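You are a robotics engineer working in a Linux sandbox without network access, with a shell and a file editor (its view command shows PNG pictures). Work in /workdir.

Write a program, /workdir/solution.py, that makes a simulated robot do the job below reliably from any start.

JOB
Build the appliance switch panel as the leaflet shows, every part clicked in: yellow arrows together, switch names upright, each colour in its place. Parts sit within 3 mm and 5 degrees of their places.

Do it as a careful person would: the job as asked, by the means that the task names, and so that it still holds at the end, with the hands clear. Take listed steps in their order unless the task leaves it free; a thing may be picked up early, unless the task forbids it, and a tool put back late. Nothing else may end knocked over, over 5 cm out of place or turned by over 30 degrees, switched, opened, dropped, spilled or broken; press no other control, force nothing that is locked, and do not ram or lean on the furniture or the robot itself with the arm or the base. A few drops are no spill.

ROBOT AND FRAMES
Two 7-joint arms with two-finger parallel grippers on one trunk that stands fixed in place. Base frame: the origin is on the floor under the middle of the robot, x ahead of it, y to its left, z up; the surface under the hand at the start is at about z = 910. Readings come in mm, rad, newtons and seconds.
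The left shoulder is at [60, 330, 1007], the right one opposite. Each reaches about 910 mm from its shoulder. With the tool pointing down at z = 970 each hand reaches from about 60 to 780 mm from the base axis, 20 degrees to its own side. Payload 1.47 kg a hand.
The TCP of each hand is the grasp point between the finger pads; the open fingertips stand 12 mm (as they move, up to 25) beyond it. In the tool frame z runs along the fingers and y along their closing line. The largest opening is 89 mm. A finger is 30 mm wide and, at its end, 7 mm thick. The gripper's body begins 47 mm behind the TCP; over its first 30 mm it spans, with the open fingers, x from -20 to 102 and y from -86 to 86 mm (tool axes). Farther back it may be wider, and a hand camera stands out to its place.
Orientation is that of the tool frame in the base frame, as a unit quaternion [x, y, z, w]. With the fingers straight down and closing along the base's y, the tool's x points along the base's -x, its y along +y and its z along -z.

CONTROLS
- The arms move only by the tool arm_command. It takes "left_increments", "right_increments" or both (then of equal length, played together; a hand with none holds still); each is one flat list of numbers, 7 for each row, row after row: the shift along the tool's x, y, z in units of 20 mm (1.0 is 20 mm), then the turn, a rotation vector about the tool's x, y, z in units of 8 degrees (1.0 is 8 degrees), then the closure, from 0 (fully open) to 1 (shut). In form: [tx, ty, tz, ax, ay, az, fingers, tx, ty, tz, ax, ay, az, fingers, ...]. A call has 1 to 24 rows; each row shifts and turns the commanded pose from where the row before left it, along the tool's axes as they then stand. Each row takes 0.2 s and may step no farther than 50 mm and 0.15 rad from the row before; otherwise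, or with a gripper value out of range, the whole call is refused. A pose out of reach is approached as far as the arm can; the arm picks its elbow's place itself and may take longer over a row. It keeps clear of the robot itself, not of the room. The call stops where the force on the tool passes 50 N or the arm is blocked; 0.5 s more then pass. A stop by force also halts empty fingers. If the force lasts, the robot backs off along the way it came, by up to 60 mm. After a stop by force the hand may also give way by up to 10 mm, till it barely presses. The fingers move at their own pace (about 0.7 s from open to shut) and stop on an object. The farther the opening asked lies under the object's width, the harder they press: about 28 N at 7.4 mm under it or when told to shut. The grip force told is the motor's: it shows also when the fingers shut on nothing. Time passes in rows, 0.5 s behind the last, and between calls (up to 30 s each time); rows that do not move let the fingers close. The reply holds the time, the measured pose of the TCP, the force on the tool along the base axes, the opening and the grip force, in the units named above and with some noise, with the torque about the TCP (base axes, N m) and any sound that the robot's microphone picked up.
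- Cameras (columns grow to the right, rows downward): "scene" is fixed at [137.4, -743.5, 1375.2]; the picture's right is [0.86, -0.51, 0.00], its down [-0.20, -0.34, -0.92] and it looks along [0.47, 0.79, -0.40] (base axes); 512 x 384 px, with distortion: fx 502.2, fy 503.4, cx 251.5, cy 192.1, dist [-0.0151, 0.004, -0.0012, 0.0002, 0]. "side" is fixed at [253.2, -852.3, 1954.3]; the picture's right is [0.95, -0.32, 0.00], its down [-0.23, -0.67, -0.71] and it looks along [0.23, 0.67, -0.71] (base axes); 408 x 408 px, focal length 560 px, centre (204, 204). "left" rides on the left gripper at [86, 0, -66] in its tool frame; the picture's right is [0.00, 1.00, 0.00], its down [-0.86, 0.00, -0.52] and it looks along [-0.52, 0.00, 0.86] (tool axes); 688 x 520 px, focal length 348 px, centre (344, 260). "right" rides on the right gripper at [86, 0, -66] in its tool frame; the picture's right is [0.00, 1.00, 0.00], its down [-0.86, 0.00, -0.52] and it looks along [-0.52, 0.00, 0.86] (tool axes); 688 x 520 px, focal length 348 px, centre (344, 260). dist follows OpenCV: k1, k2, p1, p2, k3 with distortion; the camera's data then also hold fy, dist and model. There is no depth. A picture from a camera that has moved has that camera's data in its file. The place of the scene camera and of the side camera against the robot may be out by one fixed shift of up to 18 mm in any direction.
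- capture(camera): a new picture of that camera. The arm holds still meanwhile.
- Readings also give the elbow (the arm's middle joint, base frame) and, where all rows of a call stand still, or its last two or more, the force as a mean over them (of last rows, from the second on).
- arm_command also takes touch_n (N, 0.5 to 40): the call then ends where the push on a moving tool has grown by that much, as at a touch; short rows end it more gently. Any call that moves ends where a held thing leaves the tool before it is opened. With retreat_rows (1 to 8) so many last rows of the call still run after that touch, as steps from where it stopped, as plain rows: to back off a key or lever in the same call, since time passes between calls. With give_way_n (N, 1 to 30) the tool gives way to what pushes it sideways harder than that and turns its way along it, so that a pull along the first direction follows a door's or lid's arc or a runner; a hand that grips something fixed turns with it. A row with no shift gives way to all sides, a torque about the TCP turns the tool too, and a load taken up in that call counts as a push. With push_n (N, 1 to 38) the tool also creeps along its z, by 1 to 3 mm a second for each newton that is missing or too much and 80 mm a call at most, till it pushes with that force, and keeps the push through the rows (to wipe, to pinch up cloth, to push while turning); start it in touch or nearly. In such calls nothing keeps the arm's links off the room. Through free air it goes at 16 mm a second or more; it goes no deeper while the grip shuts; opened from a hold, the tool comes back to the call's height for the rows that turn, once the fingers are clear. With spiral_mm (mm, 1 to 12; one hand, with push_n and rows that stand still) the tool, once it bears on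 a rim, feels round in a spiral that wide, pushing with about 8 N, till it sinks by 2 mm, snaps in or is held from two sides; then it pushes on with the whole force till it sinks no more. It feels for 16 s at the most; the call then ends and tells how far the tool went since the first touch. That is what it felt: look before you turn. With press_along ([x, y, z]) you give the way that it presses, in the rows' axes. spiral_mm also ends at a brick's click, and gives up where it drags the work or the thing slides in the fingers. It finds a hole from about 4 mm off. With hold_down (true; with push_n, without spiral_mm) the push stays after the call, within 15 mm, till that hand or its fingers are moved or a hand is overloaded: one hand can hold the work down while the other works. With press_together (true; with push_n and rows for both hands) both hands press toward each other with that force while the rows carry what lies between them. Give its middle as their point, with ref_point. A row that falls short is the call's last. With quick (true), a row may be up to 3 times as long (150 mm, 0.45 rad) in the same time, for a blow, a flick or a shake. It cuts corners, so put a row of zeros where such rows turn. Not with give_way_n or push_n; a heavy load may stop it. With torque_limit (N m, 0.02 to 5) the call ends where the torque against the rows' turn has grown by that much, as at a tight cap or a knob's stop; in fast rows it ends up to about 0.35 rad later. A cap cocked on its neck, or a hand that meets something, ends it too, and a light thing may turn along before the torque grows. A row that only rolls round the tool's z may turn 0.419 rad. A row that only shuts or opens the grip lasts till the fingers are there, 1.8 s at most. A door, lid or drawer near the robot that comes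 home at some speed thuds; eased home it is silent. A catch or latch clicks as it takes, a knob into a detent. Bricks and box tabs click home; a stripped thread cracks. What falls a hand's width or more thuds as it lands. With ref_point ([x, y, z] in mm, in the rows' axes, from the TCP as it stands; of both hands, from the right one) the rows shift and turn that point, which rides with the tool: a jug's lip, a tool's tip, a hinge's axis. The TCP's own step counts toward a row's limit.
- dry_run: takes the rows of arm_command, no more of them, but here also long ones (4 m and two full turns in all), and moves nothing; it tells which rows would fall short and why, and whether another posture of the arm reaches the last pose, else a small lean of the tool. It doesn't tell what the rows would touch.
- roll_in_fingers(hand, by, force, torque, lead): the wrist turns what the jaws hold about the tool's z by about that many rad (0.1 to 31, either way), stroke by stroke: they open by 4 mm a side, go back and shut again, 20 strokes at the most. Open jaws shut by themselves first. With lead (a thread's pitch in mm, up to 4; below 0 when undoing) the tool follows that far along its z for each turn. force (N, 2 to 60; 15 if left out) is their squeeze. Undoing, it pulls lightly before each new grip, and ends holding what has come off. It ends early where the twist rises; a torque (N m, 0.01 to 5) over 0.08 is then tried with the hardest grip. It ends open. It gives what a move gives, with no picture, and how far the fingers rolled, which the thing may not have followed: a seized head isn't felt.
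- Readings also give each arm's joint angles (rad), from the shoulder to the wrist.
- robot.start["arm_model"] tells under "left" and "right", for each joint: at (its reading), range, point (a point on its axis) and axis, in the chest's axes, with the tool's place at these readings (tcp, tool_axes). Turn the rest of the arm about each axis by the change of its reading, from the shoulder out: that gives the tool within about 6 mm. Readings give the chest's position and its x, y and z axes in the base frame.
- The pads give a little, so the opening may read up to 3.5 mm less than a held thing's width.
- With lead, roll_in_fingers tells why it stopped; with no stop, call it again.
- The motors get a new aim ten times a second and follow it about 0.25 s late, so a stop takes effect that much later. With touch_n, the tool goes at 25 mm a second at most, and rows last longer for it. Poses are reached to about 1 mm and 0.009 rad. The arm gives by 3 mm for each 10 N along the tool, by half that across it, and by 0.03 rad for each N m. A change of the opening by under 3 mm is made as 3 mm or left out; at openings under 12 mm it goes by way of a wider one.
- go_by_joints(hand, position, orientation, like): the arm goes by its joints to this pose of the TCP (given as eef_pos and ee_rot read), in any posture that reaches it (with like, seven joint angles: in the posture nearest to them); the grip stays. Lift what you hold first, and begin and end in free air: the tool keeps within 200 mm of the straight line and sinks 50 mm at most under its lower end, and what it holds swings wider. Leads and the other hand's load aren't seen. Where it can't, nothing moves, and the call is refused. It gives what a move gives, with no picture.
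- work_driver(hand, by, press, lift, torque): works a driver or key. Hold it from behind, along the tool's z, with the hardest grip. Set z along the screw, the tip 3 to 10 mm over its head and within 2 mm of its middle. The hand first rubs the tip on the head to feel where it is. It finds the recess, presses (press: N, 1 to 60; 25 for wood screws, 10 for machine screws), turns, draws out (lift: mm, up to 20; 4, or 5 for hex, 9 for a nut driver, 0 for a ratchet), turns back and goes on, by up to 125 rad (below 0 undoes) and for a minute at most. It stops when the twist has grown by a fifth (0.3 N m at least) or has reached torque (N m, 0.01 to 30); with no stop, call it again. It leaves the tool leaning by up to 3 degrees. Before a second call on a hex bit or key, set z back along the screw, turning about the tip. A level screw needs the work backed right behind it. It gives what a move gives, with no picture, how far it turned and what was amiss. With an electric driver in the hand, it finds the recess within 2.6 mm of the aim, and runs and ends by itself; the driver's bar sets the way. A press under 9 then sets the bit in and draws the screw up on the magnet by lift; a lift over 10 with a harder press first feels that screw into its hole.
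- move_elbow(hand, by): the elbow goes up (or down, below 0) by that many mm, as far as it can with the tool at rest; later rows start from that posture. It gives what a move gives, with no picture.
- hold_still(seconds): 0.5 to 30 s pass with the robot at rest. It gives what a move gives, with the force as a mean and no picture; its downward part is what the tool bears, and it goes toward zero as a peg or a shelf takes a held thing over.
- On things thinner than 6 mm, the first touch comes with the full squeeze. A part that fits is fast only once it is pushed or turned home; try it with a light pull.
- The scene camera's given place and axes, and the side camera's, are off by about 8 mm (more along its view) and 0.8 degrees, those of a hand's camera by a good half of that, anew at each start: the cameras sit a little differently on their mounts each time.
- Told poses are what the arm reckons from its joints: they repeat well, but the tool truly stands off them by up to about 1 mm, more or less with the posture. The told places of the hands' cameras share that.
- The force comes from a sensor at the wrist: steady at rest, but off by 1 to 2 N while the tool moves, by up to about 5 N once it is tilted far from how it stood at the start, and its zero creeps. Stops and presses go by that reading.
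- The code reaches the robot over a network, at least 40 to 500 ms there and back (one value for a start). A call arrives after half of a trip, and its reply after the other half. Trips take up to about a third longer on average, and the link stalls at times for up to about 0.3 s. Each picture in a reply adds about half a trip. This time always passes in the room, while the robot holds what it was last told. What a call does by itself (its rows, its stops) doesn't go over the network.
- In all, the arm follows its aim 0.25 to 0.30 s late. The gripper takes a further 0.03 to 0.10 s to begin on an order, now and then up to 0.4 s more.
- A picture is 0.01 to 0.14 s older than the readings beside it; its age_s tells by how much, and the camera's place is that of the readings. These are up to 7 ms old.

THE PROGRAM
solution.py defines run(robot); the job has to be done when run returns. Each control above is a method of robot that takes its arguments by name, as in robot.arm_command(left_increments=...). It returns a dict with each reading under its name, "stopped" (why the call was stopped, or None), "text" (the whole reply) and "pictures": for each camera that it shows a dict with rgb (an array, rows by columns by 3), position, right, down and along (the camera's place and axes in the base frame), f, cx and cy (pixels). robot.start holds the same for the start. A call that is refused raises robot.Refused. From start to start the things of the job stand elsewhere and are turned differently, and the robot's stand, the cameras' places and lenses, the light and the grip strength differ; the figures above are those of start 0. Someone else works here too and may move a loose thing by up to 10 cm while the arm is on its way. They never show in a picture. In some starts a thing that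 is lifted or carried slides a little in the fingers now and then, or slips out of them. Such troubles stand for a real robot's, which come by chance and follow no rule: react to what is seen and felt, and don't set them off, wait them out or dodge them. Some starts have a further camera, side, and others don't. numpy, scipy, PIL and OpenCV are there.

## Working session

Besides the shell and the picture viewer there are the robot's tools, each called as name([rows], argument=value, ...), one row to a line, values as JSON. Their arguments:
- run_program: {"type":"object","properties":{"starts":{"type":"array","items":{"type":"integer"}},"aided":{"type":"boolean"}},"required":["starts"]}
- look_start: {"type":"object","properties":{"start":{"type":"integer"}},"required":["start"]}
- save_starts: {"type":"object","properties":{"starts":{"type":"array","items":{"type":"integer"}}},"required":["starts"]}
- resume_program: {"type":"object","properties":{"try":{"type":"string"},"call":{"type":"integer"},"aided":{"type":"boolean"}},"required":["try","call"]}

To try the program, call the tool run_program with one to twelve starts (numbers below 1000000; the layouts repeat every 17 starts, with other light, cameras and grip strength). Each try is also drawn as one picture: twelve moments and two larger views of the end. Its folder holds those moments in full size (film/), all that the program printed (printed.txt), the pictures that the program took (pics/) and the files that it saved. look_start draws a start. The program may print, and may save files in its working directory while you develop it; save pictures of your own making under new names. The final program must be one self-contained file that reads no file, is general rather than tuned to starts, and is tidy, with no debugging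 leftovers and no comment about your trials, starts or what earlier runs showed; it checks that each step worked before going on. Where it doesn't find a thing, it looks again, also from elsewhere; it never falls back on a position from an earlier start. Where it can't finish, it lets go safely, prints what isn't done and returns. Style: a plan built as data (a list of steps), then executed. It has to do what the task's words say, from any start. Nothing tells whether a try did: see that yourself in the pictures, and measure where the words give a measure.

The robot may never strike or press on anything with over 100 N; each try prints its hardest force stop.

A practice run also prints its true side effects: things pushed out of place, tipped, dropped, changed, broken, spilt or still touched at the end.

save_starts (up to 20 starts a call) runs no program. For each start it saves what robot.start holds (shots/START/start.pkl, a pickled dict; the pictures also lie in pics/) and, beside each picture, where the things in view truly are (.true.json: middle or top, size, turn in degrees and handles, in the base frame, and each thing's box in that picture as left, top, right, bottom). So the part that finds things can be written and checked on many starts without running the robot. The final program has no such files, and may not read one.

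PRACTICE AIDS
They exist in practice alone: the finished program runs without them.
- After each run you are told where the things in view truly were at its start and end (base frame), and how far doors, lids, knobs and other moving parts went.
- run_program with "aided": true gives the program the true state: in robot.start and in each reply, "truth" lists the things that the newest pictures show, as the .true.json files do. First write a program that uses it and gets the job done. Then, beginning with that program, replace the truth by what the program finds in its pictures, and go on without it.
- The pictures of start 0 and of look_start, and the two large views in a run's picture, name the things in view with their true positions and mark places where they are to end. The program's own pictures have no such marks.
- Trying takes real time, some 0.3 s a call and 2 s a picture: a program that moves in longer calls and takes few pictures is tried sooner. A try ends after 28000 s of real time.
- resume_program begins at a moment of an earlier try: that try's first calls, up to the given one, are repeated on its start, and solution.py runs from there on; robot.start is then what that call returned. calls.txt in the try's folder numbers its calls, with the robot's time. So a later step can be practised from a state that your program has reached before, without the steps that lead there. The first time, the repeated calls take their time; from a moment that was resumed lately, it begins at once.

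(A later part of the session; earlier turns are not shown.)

```bash
cd /workdir; ls runs | tail -5; cd runs/019_start38; grep -v PIC dbg.txt | grep -v ' go_ ' | awk '/insert grid/{f=1} f' | grep -v 'arm [12]  ' | sed 's/  */ /g' | cut -c1-190 | awk '/insert/{p=1} /#####/{print; p=0; n++} p; n>=4{exit}'
```

```text
017_start8
018_start8
019_start35
019_start37
019_start38
 121 insert grid frame grid frame
 130 hold [-2. 0.2 -0.5 -0.3 0.1 0.1] agr 0.96 TRUE grid frame d[-0.2 0.2 0.8] tilt 1/1 yaw 1.3/1.0
 130 panel [-0.3 -0.2 0.1 -0. 0.2 -0.1] agr 0.97 TRUE back box block d[ 0.6 -0.6 0.6] tilt 0/0 yaw 1.4/1.0
 136 c75 l arm 10 {'push_n': 5} [ 534.8 85.6 1017.7] F [-2.2 0.2 4.6] o 32.5 
 167 c76 l arm 2 {'push_n': 10, 'spiral_mm': 4} [ 532.2 81.3 1014.5] F [ 6.4 -0.7 7.1] o 32.5 ['the left tool went since the first touch: [-2.9, -4.2, -3.2]'] 
 170 c77 l arm 6 {'push_n': 8} [ 532.1 81.3 1014.5] F [ 6.3 -0.5 7.1] o 32.5 
 173 c78 l arm 5 {'push_n': 15} [ 532.2 81.2 1014.1] F [ 4.2 0.8 14.6] o 32.5 
 175 c79 l arm 5 {'push_n': 22} [ 532.1 81. 1013.9] F [ 1.8 2.3 21.1] o 32.5 
 178 c80 l arm 5 {'push_n': 28} [ 532.5 81.1 1013. ] F [ 2.2 2.8 26.9] o 32.5 ['heard: snap'] 
 181 c81 l arm 5 {'push_n': 1} [ 530.6 81.8 1013. ] F [2.5 0.1 1.3] o 32.5 
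 183 c83 l arm 3 [ 528. 81.4 1041.7] F [ 0.2 0.1 -0.2] o 39.7 
 183 ##### The grid frame is clicked in.
 318 insert red switch red switch
 325 hold [ 0.1 -0.1 0.2 0.2 1.3 -0.2] agr 1.00 TRUE red switch module d[ 0.9 0. -0. ] tilt 1/0 yaw 1.6/2.0
 325 panel [-3.6 -4.6 0.3 0. -0. -1.2] agr 0.97 TRUE back box block d[ 1.1 -0.2 0.9] tilt 0/0 yaw 0.2/0.0
 337 c164 l arm 24 {'push_n': 5} [ 509.1 114.4 1031.5] F [-2. 1.1 5. ] o 38.1 
 340 c165 l arm 6 {'push_n': 8} [ 508.1 114.6 1031.7] F [ 1.1 -0.2 6.1] o 38.1 
 342 c166 l arm 5 {'push_n': 15} [ 508.5 114.4 1031.5] F [-0.4 1.1 13.6] o 38.1 
 345 c167 l arm 5 {'push_n': 22} [ 508.3 114.6 1030.3] F [-4.9 4.8 22. ] o 38.1 ['heard: snap'] 
 347 c168 l arm 5 {'push_n': 1} [ 508.3 114.7 1030.4] F [2.7 0.4 1.4] o 38.1 
 349 c170 l arm 3 [ 506.9 114.8 1059.6] F [ 0.2 0.2 -0.4] o 45.0 
 349 ##### The red switch is clicked in.
 369 insert blue switch blue switch
 374 hold [-0.2 -0.4 0.1 0.3 0.9 -0.2] agr 0.97 TRUE blue switch module d[0.7 0.2 0. ] tilt 1/0 yaw 0.2/0.0
 374 panel [ 0.2 0.3 0. -0.1 -0. -0.2] agr 0.98 TRUE back box block d[0.3 0. 0.9] tilt 0/0 yaw 0.0/0.0
 383 c189 l arm 24 {'push_n': 5} [ 534.6 115.2 1037.9] F [-1.3 0.7 4.1] o 38.1 
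 390 c190 l arm 10 {'push_n': 5} [ 534.7 115.2 1037.6] F [-1.3 0.8 4.8] o 38.1 
 395 c191 l arm 10 {'push_n': 5} [ 534.4 115.3 1037.7] F [3.4 0.1 4.9] o 38.1 
 398 c192 l arm 5 {'push_n': 1} [ 533.1 115.2 1038.5] F [2.4 0.6 1.7] o 38.1 
 400 c193 l arm 5 [ 534. 114.3 1086.2] F [ 0. 0.1 -0.4] o 38.1 
 401 hold [-0.4 0.2 0.3 0. 0.7 -0. ] agr 1.00 TRUE blue switch module d[ 0.1 0.4 -0.8] tilt 0/2 yaw 0.1/0.0
 401 panel [-0.1 -0. 0. -0.1 -0. -0.1] agr 0.96 TRUE back box block d[ 0.2 -0.1 0.9] tilt 0/0 yaw -0.0/0.0
 411 c198 l arm 24 {'push_n': 5} [ 534.8 114.6 1038.3] F [-1.1 0.4 5.1] o 38.1 
 415 c199 l arm 10 {'push_n': 5} [ 534.9 114.6 1038. ] F [-3.4 0.2 5.2] o 38.1 
 420 c200 l arm 10 {'push_n': 5} [ 534.3 114.8 1038.2] F [ 2.8 -0.8 4.2] o 38.1 
 423 c201 l arm 5 {'push_n': 1} [ 533.6 115.1 1038.5] F [3.3 0.2 0.7] o 38.1 
 426 c202 l arm 5 [ 533.8 114.8 1087.4] F [ 0.3 -0.2 -0.6] o 38.1 
 426 hold [-0.2 0.2 0.1 -0.1 -0.1 -0. ] agr 1.00 TRUE blue switch module d[-0.6 -0.4 -0.6] tilt 0/2 yaw -0.2/0.0
 427 panel [-0.1 -0.2 0. -0. 0. -0. ] agr 0.95 TRUE back box block d[ 1.1 -0.3 1. ] tilt 0/0 yaw -0.1/0.0
 438 c207 l arm 24 {'push_n': 5} [ 536. 114.4 1031.5] F [-0.2 0.1 2.4] o 38.1 
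 441 c208 l arm 6 {'push_n': 8} [ 535.1 114.6 1031.4] F [1.6 0.6 8.3] o 38.1 
 445 c209 l arm 5 {'push_n': 15} [ 535. 114.6 1031.2] F [-0.1 0.8 15.4] o 38.1 
 447 c210 l arm 5 {'push_n': 22} [ 535.3 114.6 1031.1] F [-1.3 1.7 21.3] o 38.1 
 450 c211 l arm 5 {'push_n': 28} [ 535.4 114.4 1029.8] F [-4.4 3.6 27.5] o 38.1 
 453 c212 l arm 5 {'push_n': 33} [ 535.5 114.4 1029.8] F [-6.3 4.6 32.5] o 38.1 
 456 c213 l arm 5 {'push_n': 1} [ 535. 114.6 1030. ] F [ 4.1 -2. 0. ] o 38.1 ['heard: snap'] 
 460 c215 l arm 3 [ 533.7 114.1 1059.7] F [ 0.2 -0.1 -0.3] o 45.0 
 460 ##### The blue switch is clicked in.
 522 insert black switch black switch
 528 hold [-0.3 0.1 -0.2 -0.1 1.4 0.1] agr 1.00 TRUE black switch module d[ 0.5 -0. 0.7] tilt 2/1 yaw -0.3/0.0
 528 panel [-0.2 0.2 -0. -0. 0.1 0. ] agr 0.95 TRUE back box block d[ 0.9 -0.2 0.9] tilt 0/0 yaw -0.0/0.0
 538 c260 l arm 24 {'push_n': 5} [ 559. 114.8 1038.2] F [-1.1 0.5 4.7] o 38.1 
 542 c261 l arm 10 {'push_n': 5} [ 559.2 114.7 1037.8] F [-3.3 1.3 4.6] o 38.1 
 547 c262 l arm 10 {'push_n': 5} [ 558.5 115. 1037.7] F [ 3.4 -0.2 5. ] o 38.1 
 549 c263 l arm 5 {'push_n': 1} [ 558. 115.2 1038.3] F [ 2.5 -0.8 1.9] o 38.1 
 552 c264 l arm 5 [ 557.9 114.9 1086. ] F [ 0.1 0.1 -0.5] o 38.1 
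 553 hold [ 0.2 -0.3 -0.1 0.1 0.3 0. ] agr 1.00 TRUE black switch module d[0.4 0.2 0.7] tilt 0/1 yaw -0.1/0.0
 553 panel [ 0.1 0.4 0.2 0. -0. 0.2] agr 0.95 TRUE back box block d[1. 0.2 1.1] tilt 0/0 yaw 0.2/0.0
 563 c269 l arm 24 {'push_n': 5} [ 559.1 115. 1037.8] F [-1.4 0.5 4.2] o 38.1 
 567 c270 l arm 10 {'push_n': 5} [ 559.3 115. 1037.5] F [-3.9 1.8 5.8] o 38.1 
 571 c271 l arm 10 {'push_n': 5} [ 558.3 115. 1037.7] F [ 2.7 -0.3 3.9] o 38.1 
 574 c272 l arm 5 {'push_n': 1} [ 557.9 115.1 1037.9] F [ 2.8 -0.2 0.8] o 38.1 
 576 c273 l arm 5 [ 557.7 114.9 1086. ] F [-0.1 -0.1 -1. ] o 38.1 
 576 hold [-0.6 -0.1 -0.1 -0. -0. 0. ] agr 1.00 TRUE black switch module d[0.4 0.1 0.8] tilt 1/1 yaw 0.3/0.0
 576 panel [-1. 0. 0. -0. -0. 0.2] agr 0.95 TRUE back box block d[-0. 0.2 1.1] tilt 0/0 yaw 0.4/0.0
 585 c277 l arm 24 {'push_n': 5} [ 558.4 114.8 1038. ] F [-0.7 0.6 4.3] o 38.1 
 589 c278 l arm 10 {'push_n': 5} [ 558.5 114.8 1037.9] F [-3.7 0.6 4.9] o 38.1 
 593 c279 l arm 10 {'push_n': 5} [ 557.8 115. 1038.1] F [ 3. -0.8 3.6] o 38.1 
 595 c280 l arm 5 {'push_n': 1} [ 557.3 115.2 1038.2] F [ 2.6 -0.9 1. ] o 38.1 
 598 c281 l arm 5 [ 557.2 115.2 1086.4] F [-0.1 0.1 -0.8] o 38.1 
 598 ##### Setback: the black switch does not find its opening.
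```

View /workdir/runs/019_start38/film.png

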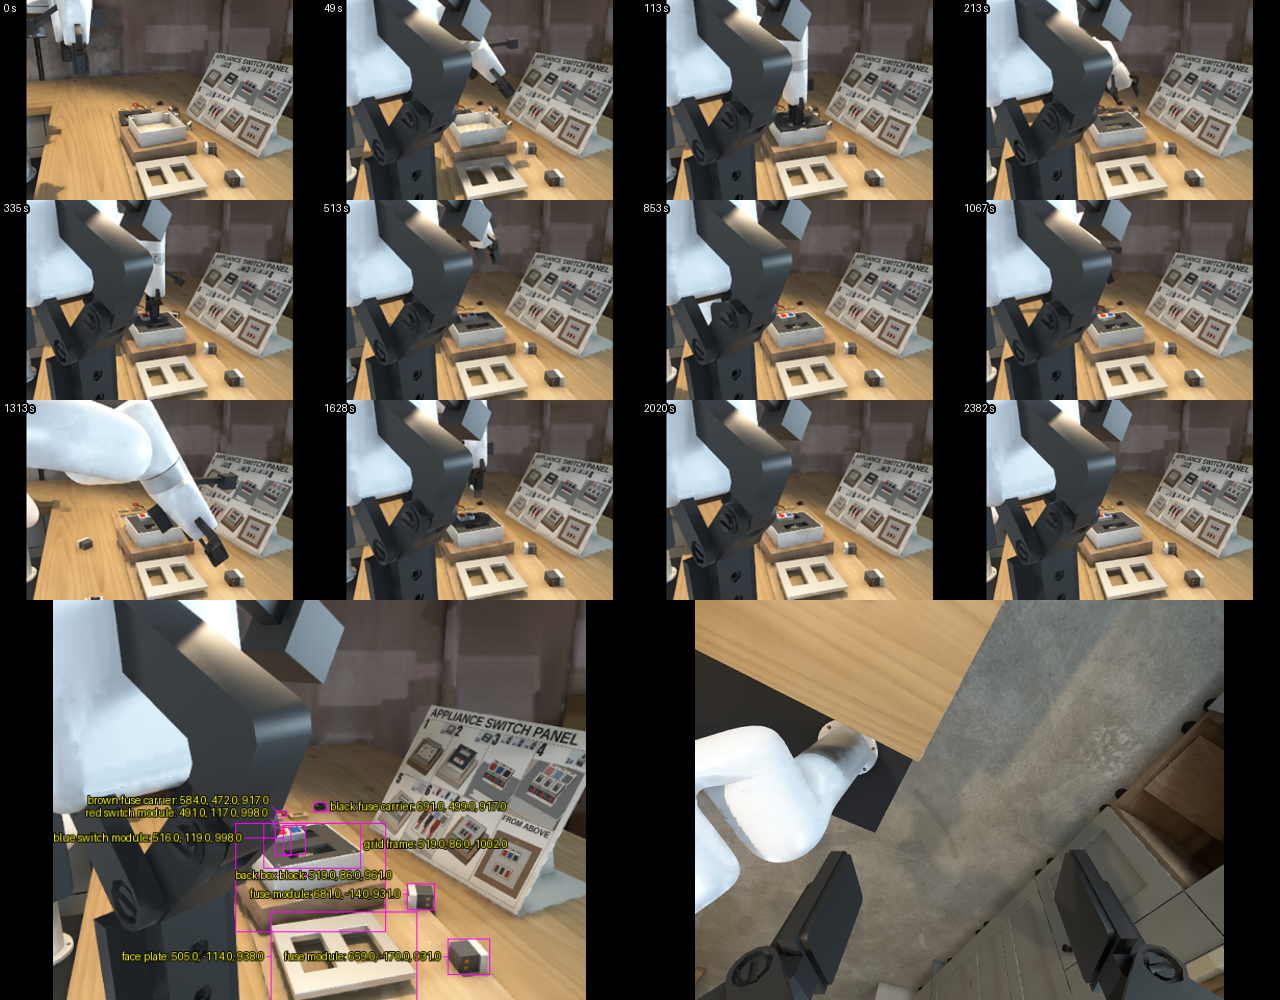

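```bash
cd /workdir && wc -l src/*.py dbg.py && cat src/p4.py
```

```text
  248 src/p1.py
  403 src/p2.py
  284 src/p3.py
  649 src/p4.py
  106 dbg.py
 1690 total


# ------------------------------------------------------------------------------------ the robot

class Setback(Exception):
    """Something is not as expected, so that the table has to be looked over again."""


class Slip(Setback):
    """The part has left the fingers."""


class Rig:
    """The robot, of which one arm works while the other rests."""

    def __init__(self, robot):
        self.robot, self.readings, self.arm = robot, robot.start, ARMS[1]
        self.cameras = {arm: Camera() for arm in ARMS}
        self.asked = {arm: WIDE_OPEN for arm in ARMS}
        self.load = None   # what the fingers hold, with its pose in the tool's frame
        self.clicked = False

    def read(self, name):
        return np.array(self.readings[f"{self.arm.name}_{name}"], float)

    @property
    def tool(self):
        return pose(Rotation.from_quat(self.read("ee_rot")).as_matrix(), self.read("eef_pos"))

    def call(self, control, **arguments):
        try:
            reply = getattr(self.robot, control)(**arguments)
        except self.robot.Refused as refusal:
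            raise Setback(f"{control} was refused: {refusal}") from None
        self.clicked |= any(line.startswith("heard") and "snap" in line for line in reply["text"].splitlines())
        self.readings = {**self.readings, **reply}
        if self.load and self.read("opening") < 5:
            self.load = None
            raise Slip("the part slipped out of the fingers")
        return reply

    def rows(self, steps, **guards):
        """Runs steps given in the tool's axes, in mm and rad; tells whether they all ran."""
        closure = np.full((len(steps), 1), 1 - self.asked[self.arm] / WIDE_OPEN)
        rows = np.c_[steps / np.repeat([20, np.radians(8)], 3), closure].ravel().tolist()
        return not self.call("arm_command", **{self.arm.name + "_increments": rows}, **guards)["stopped"]

    def line(self, target, step=20, **guards):
        gap = difference(target, self.tool)
        count = int(np.clip(max(length(gap[:3]) / step, length(gap[3:]) / 0.1) + 1, 1, 24))
        way = nudged(self.tool, gap * np.linspace(0, 1, count + 1)[:, None])
        return self.rows(np.array([difference(at, np.eye(4)) for at in inverse(way[:-1]) @ way[1:]]), **guards)

    def settle(self, target, within, tries=3):
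        """Goes to a pose nearby; small corrections are halved, since the arm overshoots them."""
        for _ in range(tries):
            gap = difference(target, self.tool)
            miss = max(length(gap[:3]), 60 * length(gap[3:]))
            if miss > within:
                self.line(target if miss > 2.5 else nudged(self.tool, 0.55 * gap), 10)

    def feel(self, target, force, within):
        """Goes toward a pose until something is touched; tells whether it got close to the pose."""
        for _ in range(2):
            if self.line(target, 2.5, touch_n=force) or length(target[:3, 3] - self.tool[:3, 3]) < within:
                return True
        return False

    def rise(self, height):
        self.line(shift(z=height) @ self.tool, 15)

    def push(self, force, way, count, sideways=0.0, **guards):
        """Presses along a direction for so many rows, each of which may also step sideways."""
        axes = self.tool[:3, :3]
        steps = np.c_[np.broadcast_to(sideways, (count, 3)) @ axes, np.zeros((count, 3))]
        self.rows(steps, push_n=force, press_along=(way @ axes).tolist(), **guards)

    def push_until_click(self, forces, way):
        for force in forces:
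            if not self.clicked:
                self.push(force, way, 5)

    def ease(self, way):
        """Takes the force off after a push."""
        for _ in range(3):
            self.push(1, way, 5)
            if abs(dot(self.read("force"), way)) < 5:
                break

    def fingers(self, opening):
        if opening != self.asked[self.arm]:
            self.asked[self.arm] = opening
            self.load = None if opening else self.load
            self.rows(np.zeros((2, 6)))

    def travel(self, target, things):
        """Goes by the joints to a pose in free air, on a way that keeps clear of the things."""
        angles, strain = self.arm.postures(target[None])
        route = strain[0] < np.inf and joint_route(self.arm, self.read("joint angles"), angles[0],
                                                   float(self.read("opening")), things, self.load)
        if not route:
            raise Setback("there is no free way for the arm")
        for start, end in zip(route, route[1:]):
            for angles in np.linspace(start, end, 2 + int(np.abs(end - start)[:6].max()))[1:]:
                at = self.arm.links(angles)[2]
                if self.call("go_by_joints", hand=self.arm.name, position=at[:3, 3].tolist(), like=angles.tolist(),
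                             orientation=Rotation.from_matrix(at[:3, :3]).as_quat().tolist())["stopped"]:
                    raise Setback("the arm was stopped on its way")

    def turning(self, tools):
        """How far the tool has to turn to get to each pose, from 0 to 4 for a half turn."""
        return 3 - np.einsum("nij,ij->n", tools[:, :3, :3], self.tool[:3, :3])

    def use(self, arm, things):
        if arm is not self.arm:
            self.travel(self.arm.rest, things)
            self.arm = arm

    def look(self):
        picture = self.call("capture", camera=self.arm.name)["pictures"][self.arm.name]
        return View(picture, self.cameras[self.arm], self.tool, float(self.read("opening")))


# ------------------------------------------------------------------------------------ the table

# Where the left camera surveys from: its place, and the hand's turn and tilt. The right one mirrors it.
SURVEY = [(420, 200, 1210, 180, 31), (560, 420, 1190, 180, 31), (730, 420, 1190, 180, 31),
          (730, 230, 1190, 180, 31), (730, 40, 1190, 180, 31), (560, 40, 1190, 180, 31),
          (560, 230, 1190, 180, 31), (540, 290, 1170, 270, 8), (540, 100, 1170, 90, 8), (520, 150, 1220, 10, -22)]
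NEAR_SURVEY = [(490, 100, 1180, 180, 3), (490, 350, 1180, 180, 3)]   # where parts are set down
UNEXPLORED = Thing(Shape([block((330, 900), 700, (0, 120)), block((800, 1100), 700, (0, 280))]), shift(z=TABLE))
USUAL_HEIGHTS = {FRAME: TABLE + 28, PLATE: TABLE + 33}
BOARD_PLACES = {FRAME: (-210, -40), PLATE: (215, -40)}


def heading(at):
    return np.degrees(np.arctan2(at[1, 0], at[0, 0]))


def level(at, height):
    return shift(*at[:2, 3], height) @ turn(Z, heading(at))


class Scene:
    """What is known about the things on the table."""

    def __init__(self, rig):
        self.rig = rig
        self.panel = None   # the box with all that is clicked into it
        self.fixtures, self.loose = [], []
        self.spots = []   # bare places on the table

    def things(self, but=None):
        if self.panel is None:
            return [TABLE_TOP, UNEXPLORED]
        return [TABLE_TOP, *self.fixtures, *self.cover(but)]

    def cover(self, but=None):
        """The things that may hide another one."""
        return [thing for thing in (self.panel, *self.loose) if thing is not but]

    def survey(self, wanted, again):
        """Looks the table over and finds the panel and the parts of the wanted shapes."""
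        rig, views, stations = self.rig, [], NEAR_SURVEY * again + SURVEY
        aside = shift(*RANDOM.uniform(-25, 5, 2) * again)
        for arm in sorted(ARMS, key=lambda arm: arm is not rig.arm):
            rig.use(arm, self.things())
            rig.fingers(WIDE_OPEN)
            for x, y, z, yaw, tilt in stations:
                lens = aside @ shift(x, y * arm.side, z) @ turn(Z, yaw * arm.side) @ turn(Y, tilt) @ DOWNWARD
                rig.travel(lens @ shift(*-LENS[:3, 3]), self.things())
                views.append(rig.look())
            learn_wood(rig.cameras[arm], views[-len(SURVEY):])
        self.interpret(views, wanted)

    def interpret(self, views, wanted):
        panel, sheets = self.find_panel_and_sheets(views, [shape for shape in (FRAME, PLATE) if shape in wanted])
        if not self.fixtures:
            self.fixtures = [self.find_board(views, sheets, panel), self.find_leaflet(views, panel)]
        known, middle = [panel, self.fixtures[1], *sheets], self.fixtures[0].pose[1, 3]
        area = (230, 860), (middle - 570, middle + 620)
        for shape in (MODULE, CARRIER):
            known += find_parts(shape, wanted.count(shape), views, known, area)
        self.panel, self.loose = panel, known[2:]
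        for part in self.loose[len(sheets):]:
            self.read_name(part, views)
        spots = grid((315, 345, 375), np.arange(-360, 361, 40), (TABLE,))
        bare = foreignness(views, [], (spots[:, None] + grid((-30, 0, 30), (-30, 0, 30), (0,))).reshape(-1, 3))
        self.spots = spots[bare.reshape(len(spots), -1).mean(1) < -0.2]

    def find_panel_and_sheets(self, views, shapes):
        """Finds the large things; the first time, that also shows how the cameras sit on their mounts."""
        overhead = [view for view in views if view.told[2, 2] < -0.98 and view.told[0, 3] < 650]
        if self.panel is None:
            panel = find_large(BOX, overhead, shift(z=TABLE + 94), np.arange(0, 90, 6))
            face_arrow(panel, views, [0, 90, 180, 270])
        else:
            area = [(place - 120, place + 120) for place in self.panel.pose[:2, 3]]
            stance = pose(self.panel.pose[:3, :3], (0, 0, self.panel.pose[2, 3]))
            panel = find_large(self.panel.shape, overhead, stance, np.arange(-30, 31, 5), area, 6)
        sheets = [find_large(shape, overhead, shift(z=USUAL_HEIGHTS[shape]), np.arange(0, 180, 6)) for shape in shapes]
        for sheet in sheets:
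            sheet.pose = level(sheet.pose, USUAL_HEIGHTS[sheet.shape])
        beliefs = [stiffness(5, 3)] + [stiffness((5, 5, 0.5), (0.2, 0.2, 3))] * len(sheets)
        align([panel, *sheets], views, beliefs, (14, 12, 10, 8, 6, 4, 3, 3),
              cameras=list(self.rig.cameras.values()) if self.panel is None else [])
        for view in views:
            view.maps.clear()
        if agreement(panel, views) < 0.6:
            raise Setback("the box is not seen clearly")
        for sheet in sheets:
            for height in (TABLE + 24, TABLE + 12, TABLE + 40, panel.pose[2, 3] + 12):
                if agreement(sheet, views, [panel]) < 0.7:
                    trial = find_large(sheet.shape, overhead, shift(z=height), np.arange(0, 180, 6), leans=6)
                    align([trial], views, [stiffness(8, 8)], (8, 6, 4, 3, 3), [panel])
                    sheet.pose = max(sheet, trial, key=lambda one: agreement(one, views, [panel])).pose
            sheet.name = "grid frame" if sheet.shape is FRAME else "face plate"
        return panel, [sheet for sheet in sheets if agreement(sheet, views, [panel]) > 0.55]

    @staticmethod
    def find_board(views, sheets, panel):
        """The parts board, starting from the frame and the plate that lie on its rails."""
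        if not sheets:
            raise Setback("the parts board is not seen")
        trials = []
        for sheet in sheets:
            at = level(sheet.pose, TABLE + 9) @ turn(Z, 180 * (sheet.pose[0, 1] < 0))
            trials.append(Thing(BOARD, at @ shift(*np.negative(BOARD_PLACES[sheet.shape]))))
            align(trials[-1:], views, [stiffness((1, 1, 0.1), (0.01, 0.01, 0.3))], (4, 3), [panel, *sheets])
        return max(trials, key=lambda trial: agreement(trial, views, [panel, *sheets], 2))

    @staticmethod
    def find_leaflet(views, panel):
        facing = [view for view in views if view.told[0, 3] > 650 or view.told[0, 2] > 0.3]
        leaflet = find_large(LEAFLET, facing, shift(z=TABLE) @ turn(X, 63.3), np.arange(-110, -69, 2),
                             ((700, 950), (-300, 300)), 6)
        align([leaflet], facing, [stiffness((10, 10, 0.5), (0.5, 0.5, 3))], (12, 8, 5, 3), [panel])
        return leaflet

    def search_panel(self, shape):
        """Looks for a small part that has fallen onto the panel."""
        panel, middle = self.panel, self.panel.pose[:3, 3]
        panel.views = []
        for _ in range(3):
            self.look_at(panel, middle, 220)
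        part, score = find_small(shape, panel.views, near(middle, 78, middle[2] + np.array([0, 11])), [panel])
        if score > 0.6 and agreement(part, panel.views, [panel]) > 0.7:
            self.loose.append(part)

    def read_name(self, part, views):
        """Reads from the pictures which part it is and which way round; tells whether they show it well."""
        if part.shape is FRAME:
            return face_arrow(part, views, [0, 180], [self.panel])
        reader = {MODULE: read_face, CARRIER: read_colour}.get(part.shape)
        return reader is None or reader(part, views, self.cover(part))

    def look_at(self, thing, point, distance):
        """Takes a close picture of a thing: of its front if that is still unread, and from a new side."""
        rig = self.rig
        for farther in (1, 1.3, 1.6):
            tools, sights = viewpoints(point, distance * farther, self.things(thing))
            costs = crowding(tools, gripper_blocks(WIDE_OPEN), [thing], 18) + RANDOM.uniform(0, 0.1, len(tools))
            costs += 0.6 * (1 - sights[:, 2]) + 1.5 * (not thing.sure) * (1 - np.minimum(sights @ thing.pose[:3, 2], 0.8))
            for view in thing.views:
                costs += 6 * np.maximum(sights @ unit(view.pose[:3, 3] - point) - 0.65, 0)
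            costs = np.array([costs + effort(arm, tools, 30, self.things())
                              + (0.08 * rig.turning(tools) if arm is rig.arm else 0.45) for arm in ARMS])
            if np.isfinite(costs).any():
                arm, best = np.unravel_index(costs.argmin(), costs.shape)
                rig.use(ARMS[arm], self.things())
                rig.travel(tools[best], self.things())
                rig.fingers(WIDE_OPEN)
                thing.views.append(rig.look())
                return
        raise Setback("there is no place to look from")

    def inspect(self, part):
        """Measures where a part lies, and reads its name, in close pictures from two sides."""
        small, cover = part.shape in SIDE_GRIPS, self.cover(part)
        while len(part.views) < 2:
            self.look_at(part, part.middle, 165 if small else 230)
        align([part], part.views, [stiffness(2, 4) if small else stiffness(2, 1)], (6, 4, 3, 2), cover)
        if small:
            lowest = carry(part.pose, part.shape.corners)[:, 2].min()
            places = near(part.middle, 12) if lowest < TABLE + 20 else near(part.middle, 12, (lowest,))
            found = find_small(part.shape, part.views, places, cover)[0]
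            if agreement(found, part.views, cover) > agreement(part, part.views, cover) + 0.04:
                part.sure &= dot(found.pose[:3, 2], part.pose[:3, 2]) > 0.9
                part.pose = found.pose @ turn(Z, 180 * (dot(found.pose[:3, 1], part.pose[:3, 1]) < 0))
< truncated lines 297-337 >
... """The moves that bring a part from a pose onto the bare table, with the first sort of grip that can."""
        targets = [self.free_places(part, attitude) for attitude in attitudes]
        for grips in sorts:
            found = [move for places, costs in targets
                     for move in moves(at, places, grips, self.things(part), target_costs=costs)]
            if found:
                return sorted(found, key=lambda move: move.cost)
        return []

    def rough_move(self, part):
        """A move that brings a part out of a tight place onto the bare table, lying as it does."""
        attitude = pose(part.pose[:3, :3])
        found = [move for grips in rough_grips(part) for move in self.table_moves(part, part.pose, [attitude], [grips])[:1]]
        return min(found, key=lambda move: move.cost, default=None)


# -------------------------------------------------------------------------------------- the job

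@dataclass(eq=False)
class Step:
    name: str
    shape: Shape
    seat: tuple   # where the part's front ends up, from the middle of the box's rim
    aim: float = 0   # how far along x beside its seat the part enters, clear of the wall or its neighbour
    snug: float = 0   # how far along x it is then pushed, to line it up against them

    @property
    def yaws(self):
        """The ways round that the part may go in."""
        return [0] if self.shape is FRAME or "switch" in self.name else [0, 180]


PLAN = [
    Step("grid frame", FRAME, (0, 0, 0)),
    Step("red switch", MODULE, (-25, 33, 11), 1, -1.8),
    Step("blue switch", MODULE, (0, 33, 11), 1, -1.8),
    Step("black switch", MODULE, (25, 33, 11), 0.4),
    Step("fuse module", MODULE, (-25, -33, 11), 1, -1.8),
    Step("fuse module", MODULE, (0, -33, 11), 1, -1.8),
    Step("fuse module", MODULE, (25, -33, 11), 0.4),
    Step("face plate", PLATE, (0, 0, 10)),
    Step("brown fuse carrier", CARRIER, (-25, -33, 22)),
    Step("black fuse carrier", CARRIER, (0, -33, 22)),
    Step("red fuse carrier", CARRIER, (25, -33, 22)),
]

# How far above its seat a part enters its opening, and how far above it is clear of its neighbours.
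ENTRY = {FRAME: 5, MODULE: 26, PLATE: 11, CARRIER: 14}
CLEAR = {FRAME: 5, MODULE: 37, PLATE: 15, CARRIER: 14}
HOVER = 20
STANDING, LYING = np.eye(4)[None], turn(Y, [90, -90])
RUB = np.diff([(i / 8 * np.cos(0.75 * i), i / 8 * np.sin(0.75 * i), 0) for i in range(25)], axis=0)   # a small spiral
MOST_SETBACKS, MOST_ROUNDS = 10, 24


def best_pair(found, onward, count):
    """Of so many moves to different targets, the one that is easiest together with the move onward."""
    totals = {}
    for move in found:
        target = tuple(move.target.ravel().round(1))
        if len(totals) < count and target not in totals:
            totals[target] = [(move.cost + then.cost, move) for then in onward(move.target)[:1]]
    return min(sum(totals.values(), []), key=lambda pair: pair[0], default=(0, None))[1]


class Builder:
    def __init__(self, robot):
        self.rig = Rig(robot)
        self.scene = Scene(self.rig)
        self.undone = list(PLAN)
        self.origin = None   # the part in the hand, where it was picked up, and with which grips

    def work(self):
        """Takes the steps of the plan in their order, and looks again after each setback."""
        for setbacks in range(MOST_SETBACKS + 1):
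            try:
                self.let_go()
                self.scene.survey([step.shape for step in self.undone], again=setbacks > 0)
                while self.undone:
                    self.install(self.undone[0])
            except Setback as setback:
                print(f"Setback: {setback}.")
            if not self.undone:
                break
        try:
            self.let_go()
            self.rig.travel(self.rig.arm.rest, self.scene.things())
        except Setback as setback:
            print(f"The hand did not get to its rest: {setback}.")

    def install(self, step):
        """Brings one part to its seat, by way of the table if it has to be gripped anew."""
        if step.shape is FRAME:
            self.scene.inspect_box()
        for _ in range(MOST_ROUNDS):
            part = self.likeliest(step)
            if len(part.views) < 2:
                self.scene.inspect(part)
                continue
            part, move, homing = self.next_move(part, step)
            if not self.pick(part, move):
                self.done(part, step)
            elif homing:
                self.insert(part, step, move)
            else:
                self.set_down(part, move.target)
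            if step not in self.undone:
                return
        raise Setback(f"the {step.name} does not go in")

    def done(self, part, step):
        self.scene.loose.remove(part)
        self.scene.panel.shape = joined(self.scene.panel.shape, part.shape, np.array(step.seat))
        self.undone.remove(step)
        print(f"The {step.name} is clicked in.")

    def likeliest(self, step):
        """The loose part that is most likely to be the one that a step needs."""
        def candidates():
            return [part for part in self.scene.loose
                    if part.shape is step.shape and (part.name == step.name or not part.sure)]

        if not candidates() and step.shape in SIDE_GRIPS:
            self.scene.search_panel(step.shape)
        if not candidates():
            raise Setback(f"the {step.name} is not to be seen")
        return max(candidates(), key=lambda part: (part.name == step.name, not part.name,
                                                   round(part.pose[2, 2]), -part.middle[0]))

    def next_move(self, part, step):
        """The best move for a part: home, else upright onto the table, else down on its side in a handier
        way, else just out into the open; failing that, a move that gets a neighbour out of its way.

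        Gives the part to be moved, the move and whether it goes home.
        """
        scene, sorts = self.scene, SIDE_GRIPS.get(part.shape)
        seats = scene.panel.pose @ shift(*step.seat) @ turn(Z, step.yaws)

        def home(at):
            return moves(at, seats, HOME_GRIPS[part.shape], scene.things(part), CLEAR[part.shape] + HOVER, homing=True)

        found = home(part.pose) if part.sure and part.pose[2, 2] > 0.8 else []
        if found:
            return part, found[0], True
        if sorts:
            move = best_pair(scene.table_moves(part, part.pose, STANDING, sorts[:3]), home, 16)
            if not move:
                found = scene.table_moves(part, part.pose, LYING, sorts)
                move = best_pair(found[::len(found) // 40 + 1],
                                 lambda at: scene.table_moves(part, at, STANDING, sorts[:1]), 12)
            move = move or scene.rough_move(part)
            if move:
                return part, move, False
        others = [other for other in scene.loose if other is not part and other.shape in SIDE_GRIPS
                  and gaps(other.pose[None], other.shape.blocks, [part], 60).min() < 60]
        for other in sorted(others, key=lambda other: length(other.middle - part.middle)):
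            scene.inspect(other)
            found = scene.table_moves(other, other.pose, LYING, SIDE_GRIPS[other.shape])
            move = found[0] if found else scene.rough_move(other)
            if move:
                return other, move, False
        raise Setback(f"no grip on the {step.name} is free")

    def pick(self, part, move):
        """Grips a part and lifts it. Gives False if it turns out to be fast in the panel."""
        rig, scene, grips = self.rig, self.scene, move.grips
        rig.use(move.arm, scene.things())
        rig.fingers(grips.opening)
        rig.travel(shift(z=PICK_LIFT) @ part.pose @ move.grip, scene.things())
        view, cover = rig.look(), scene.cover(part)
        belief = stiffness(1, 2) if part.shape in SIDE_GRIPS else stiffness(1, 0.5)
        align([part], [*part.views, view], [belief], (4, 3, 2), cover)
        if agreement(part, [view], cover, 2.5) < 0.45:
            raise Setback(f"the {part.name or 'part'} is no longer there")
        tool, part.views = part.pose @ move.grip, []
        rig.settle(shift(z=PICK_LIFT - 10) @ tool, 1, 2)
        if not rig.feel(tool, 6, 1.5):
            raise Setback("the fingers met something")
        rig.settle(tool, 0.8, 2)
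        rig.fingers(0)
        if not (grips.width - 5 if grips.square else 9) < rig.read("opening") < grips.width + 5:
            rig.fingers(grips.opening)
            raise Setback("the fingers did not close on the part")
        rig.load, self.origin = Thing(part.shape, inverse(rig.tool) @ part.pose), (part, part.pose, grips)
        if length(part.middle[:2] - scene.panel.pose[:2, 3]) < 50 and not rig.feel(shift(z=8) @ tool, 6, 3):
            rig.line(tool)
            rig.fingers(grips.opening)
            rig.rise(PICK_LIFT)
            return False
        rig.load.pose = inverse(move.grip)
        rig.rise(PICK_LIFT)
        return True

    def check_hold(self, view):
        """Finds how the part sits in the fingers now; gives it as a thing in the room."""
        load, tool = self.rig.load, self.rig.tool
        held, pads = Thing(load.shape, tool @ load.pose), shift(z=fingertip(view.opening) - 5)
        swings = np.arange(-30, 31, 5) * (1 if load.shape in SIDE_GRIPS else 0.5)
        guesses = chain(tool @ pads, pose(place=grid(np.arange(-9, 10, 1.5), (0,), np.arange(-3, 13, 1.5))),
                        turn(Y, swings), inverse(pads) @ load.pose)
        refit(held, guesses, view, stiffness((1, 0.4, 0.5), (0.5, 1.5, 0.5), tool[:3, :3]))
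        load.pose = inverse(tool) @ held.pose
        return held

    def set_down(self, part, target):
        """Sets the part in the hand down at a pose, lets go and takes a picture of it."""
        rig, things, grips = self.rig, self.scene.things(part), self.origin[2]
        planned = target @ inverse(rig.load.pose)
        rig.travel(shift(z=PICK_LIFT) @ planned, things)
        if grips.square:
            self.check_hold(rig.look())
        tool = target @ inverse(rig.load.pose)
        if np.isinf(crowding(tool[None], grips.gripper, things, 0) + effort(rig.arm, tool[None], 0, things))[0]:
            lowest = [carry(at, part.shape.corners)[:, 2].min() for at in (target, planned @ rig.load.pose)]
            tool = shift(z=lowest[0] - lowest[1]) @ planned
        rig.line(shift(z=12) @ tool, 15)
        rig.feel(shift(z=-8) @ tool, 2.5, 11)
        part.pose, part.sure = rig.tool @ rig.load.pose, part.sure and grips.square
        rig.fingers(grips.opening)
        rig.rise(PICK_LIFT)
        part.views = [rig.look()]

    def insert(self, part, step, move):
        """Sets the part in the hand into its seat and presses it home."""
        rig, panel, held = self.rig, self.scene.panel, self.rig.load
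        seat, down, rig.clicked = inverse(panel.pose) @ move.target, -panel.pose[:3, 2], False
        rig.travel(shift(z=CLEAR[step.shape] + HOVER) @ move.target @ move.grip, self.scene.things(part))
        try:
            self.lower(step, seat)
            if step.shape is not PLATE and not rig.clicked:
                rig.push(8, down, 6, step.snug * panel.pose[:3, 0] / 6)
                rig.push_until_click((15, 22, 28, 33), down)
            rig.ease(down)
            rig.fingers(move.grips.width + 7)
        except Slip:
            print(f"The {step.name} left the fingers over its seat.")
        part.pose = rig.tool @ held.pose
        try:
            rig.rise(30)
            if not rig.clicked:
                self.press(part, step)
        finally:
            if rig.clicked:
                self.done(part, step)

    def lower(self, step, seat):
        """Lowers the part in the hand until it rests in its opening; the plate only until it touches."""
        rig, panel, shape = self.rig, self.scene.panel, step.shape

        def tool_at(height):
            return panel.pose @ shift(step.aim, 0, height) @ seat @ inverse(rig.load.pose)

        def above(height):
            return not rig.clicked and (inverse(panel.pose @ seat) @ rig.tool @ rig.load.pose)[2, 3] > height

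        for _ in range(3):
            view = rig.look()
            self.scene.track_panel(view, self.check_hold(view))
            along, down = panel.pose[:3, 0], -panel.pose[:3, 2]
            rig.settle(tool_at(CLEAR[shape] + 4), 0.5)
            rig.push(5, down, min(CLEAR[shape] // 2 + 8, 24))
            if shape is PLATE:
                return
            if above(ENTRY[shape] - 2):
                rig.push(10, down, 2, spiral_mm=4)
            for side in (1.5, -3):
                if above(5):
                    rig.push(5, down, 10, side * along / 10)
            if not above(min(ENTRY[shape] - 1.5, 5)):
                return
            rig.ease(down)
            rig.line(tool_at(CLEAR[shape] + HOVER), 10)
        raise Setback(f"the {step.name} does not find its opening")

    def press(self, part, step):
        """Presses a part that lies in its seat with the tips of the closed fingers, rubbing it in if it is caught."""
        rig, panel = self.rig, self.scene.panel
        spot = panel.pose @ shift(*step.seat) @ shift(y=12.5 * ("switch" in step.name))
        leans = np.array([0, -10, 10, -20, 20])
        tools = chain(spot, turn(Y, leans), turn(Z, [0, 180]), DOWNWARD, shift(z=-fingertip(0)))
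        leans = np.repeat(np.abs(leans), 2)
        tools[:, 2, 3] += 15 * np.sin(np.radians(leans))
        tool = tools[np.argmin(effort(rig.arm, tools, 45, [TABLE_TOP]) + leans / 10 + 0.1 * rig.turning(tools))]
        down = -panel.pose[:3, 2]

        def height():
            return dot(tool[:3, 3] - rig.tool[:3, 3], down)

        rig.fingers(0)
        rig.travel(shift(z=45) @ tool, self.scene.things())
        if rig.feel(shift(z=16) @ tool, 5, 2):
            rig.push(6, down, 14)
            for way in (RUB, -RUB):
                if height() > 3.2 and not rig.clicked:
                    rig.push(5, down, len(way), way)
                    rig.push(6, down, 8, -way.sum(0) / 8)
            if -3 < height() < 4:
                rig.push_until_click((18, 27, 33, 38, 38), down)
                if not rig.clicked:
                    rig.line(pose(place=2.5 * down) @ rig.tool, 0.5)
            part.pose = panel.pose @ shift(*step.seat) @ shift(z=max(height(), 0))
            rig.ease(down)
        rig.rise(35)

    def let_go(self):
        """Puts back what the hand holds, and lifts the hand clear."""
        rig = self.rig
        if rig.tool[2, 3] < TABLE + 190:
            rig.rise(40)
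        if rig.load:
            self.set_down(*self.origin[:2])


def run(robot):
    builder = Builder(robot)
    builder.work()
    if builder.undone:
        print("Not done: " + ", ".join(step.name for step in builder.undone) + ".")
    else:
        print("The panel is built.")
```

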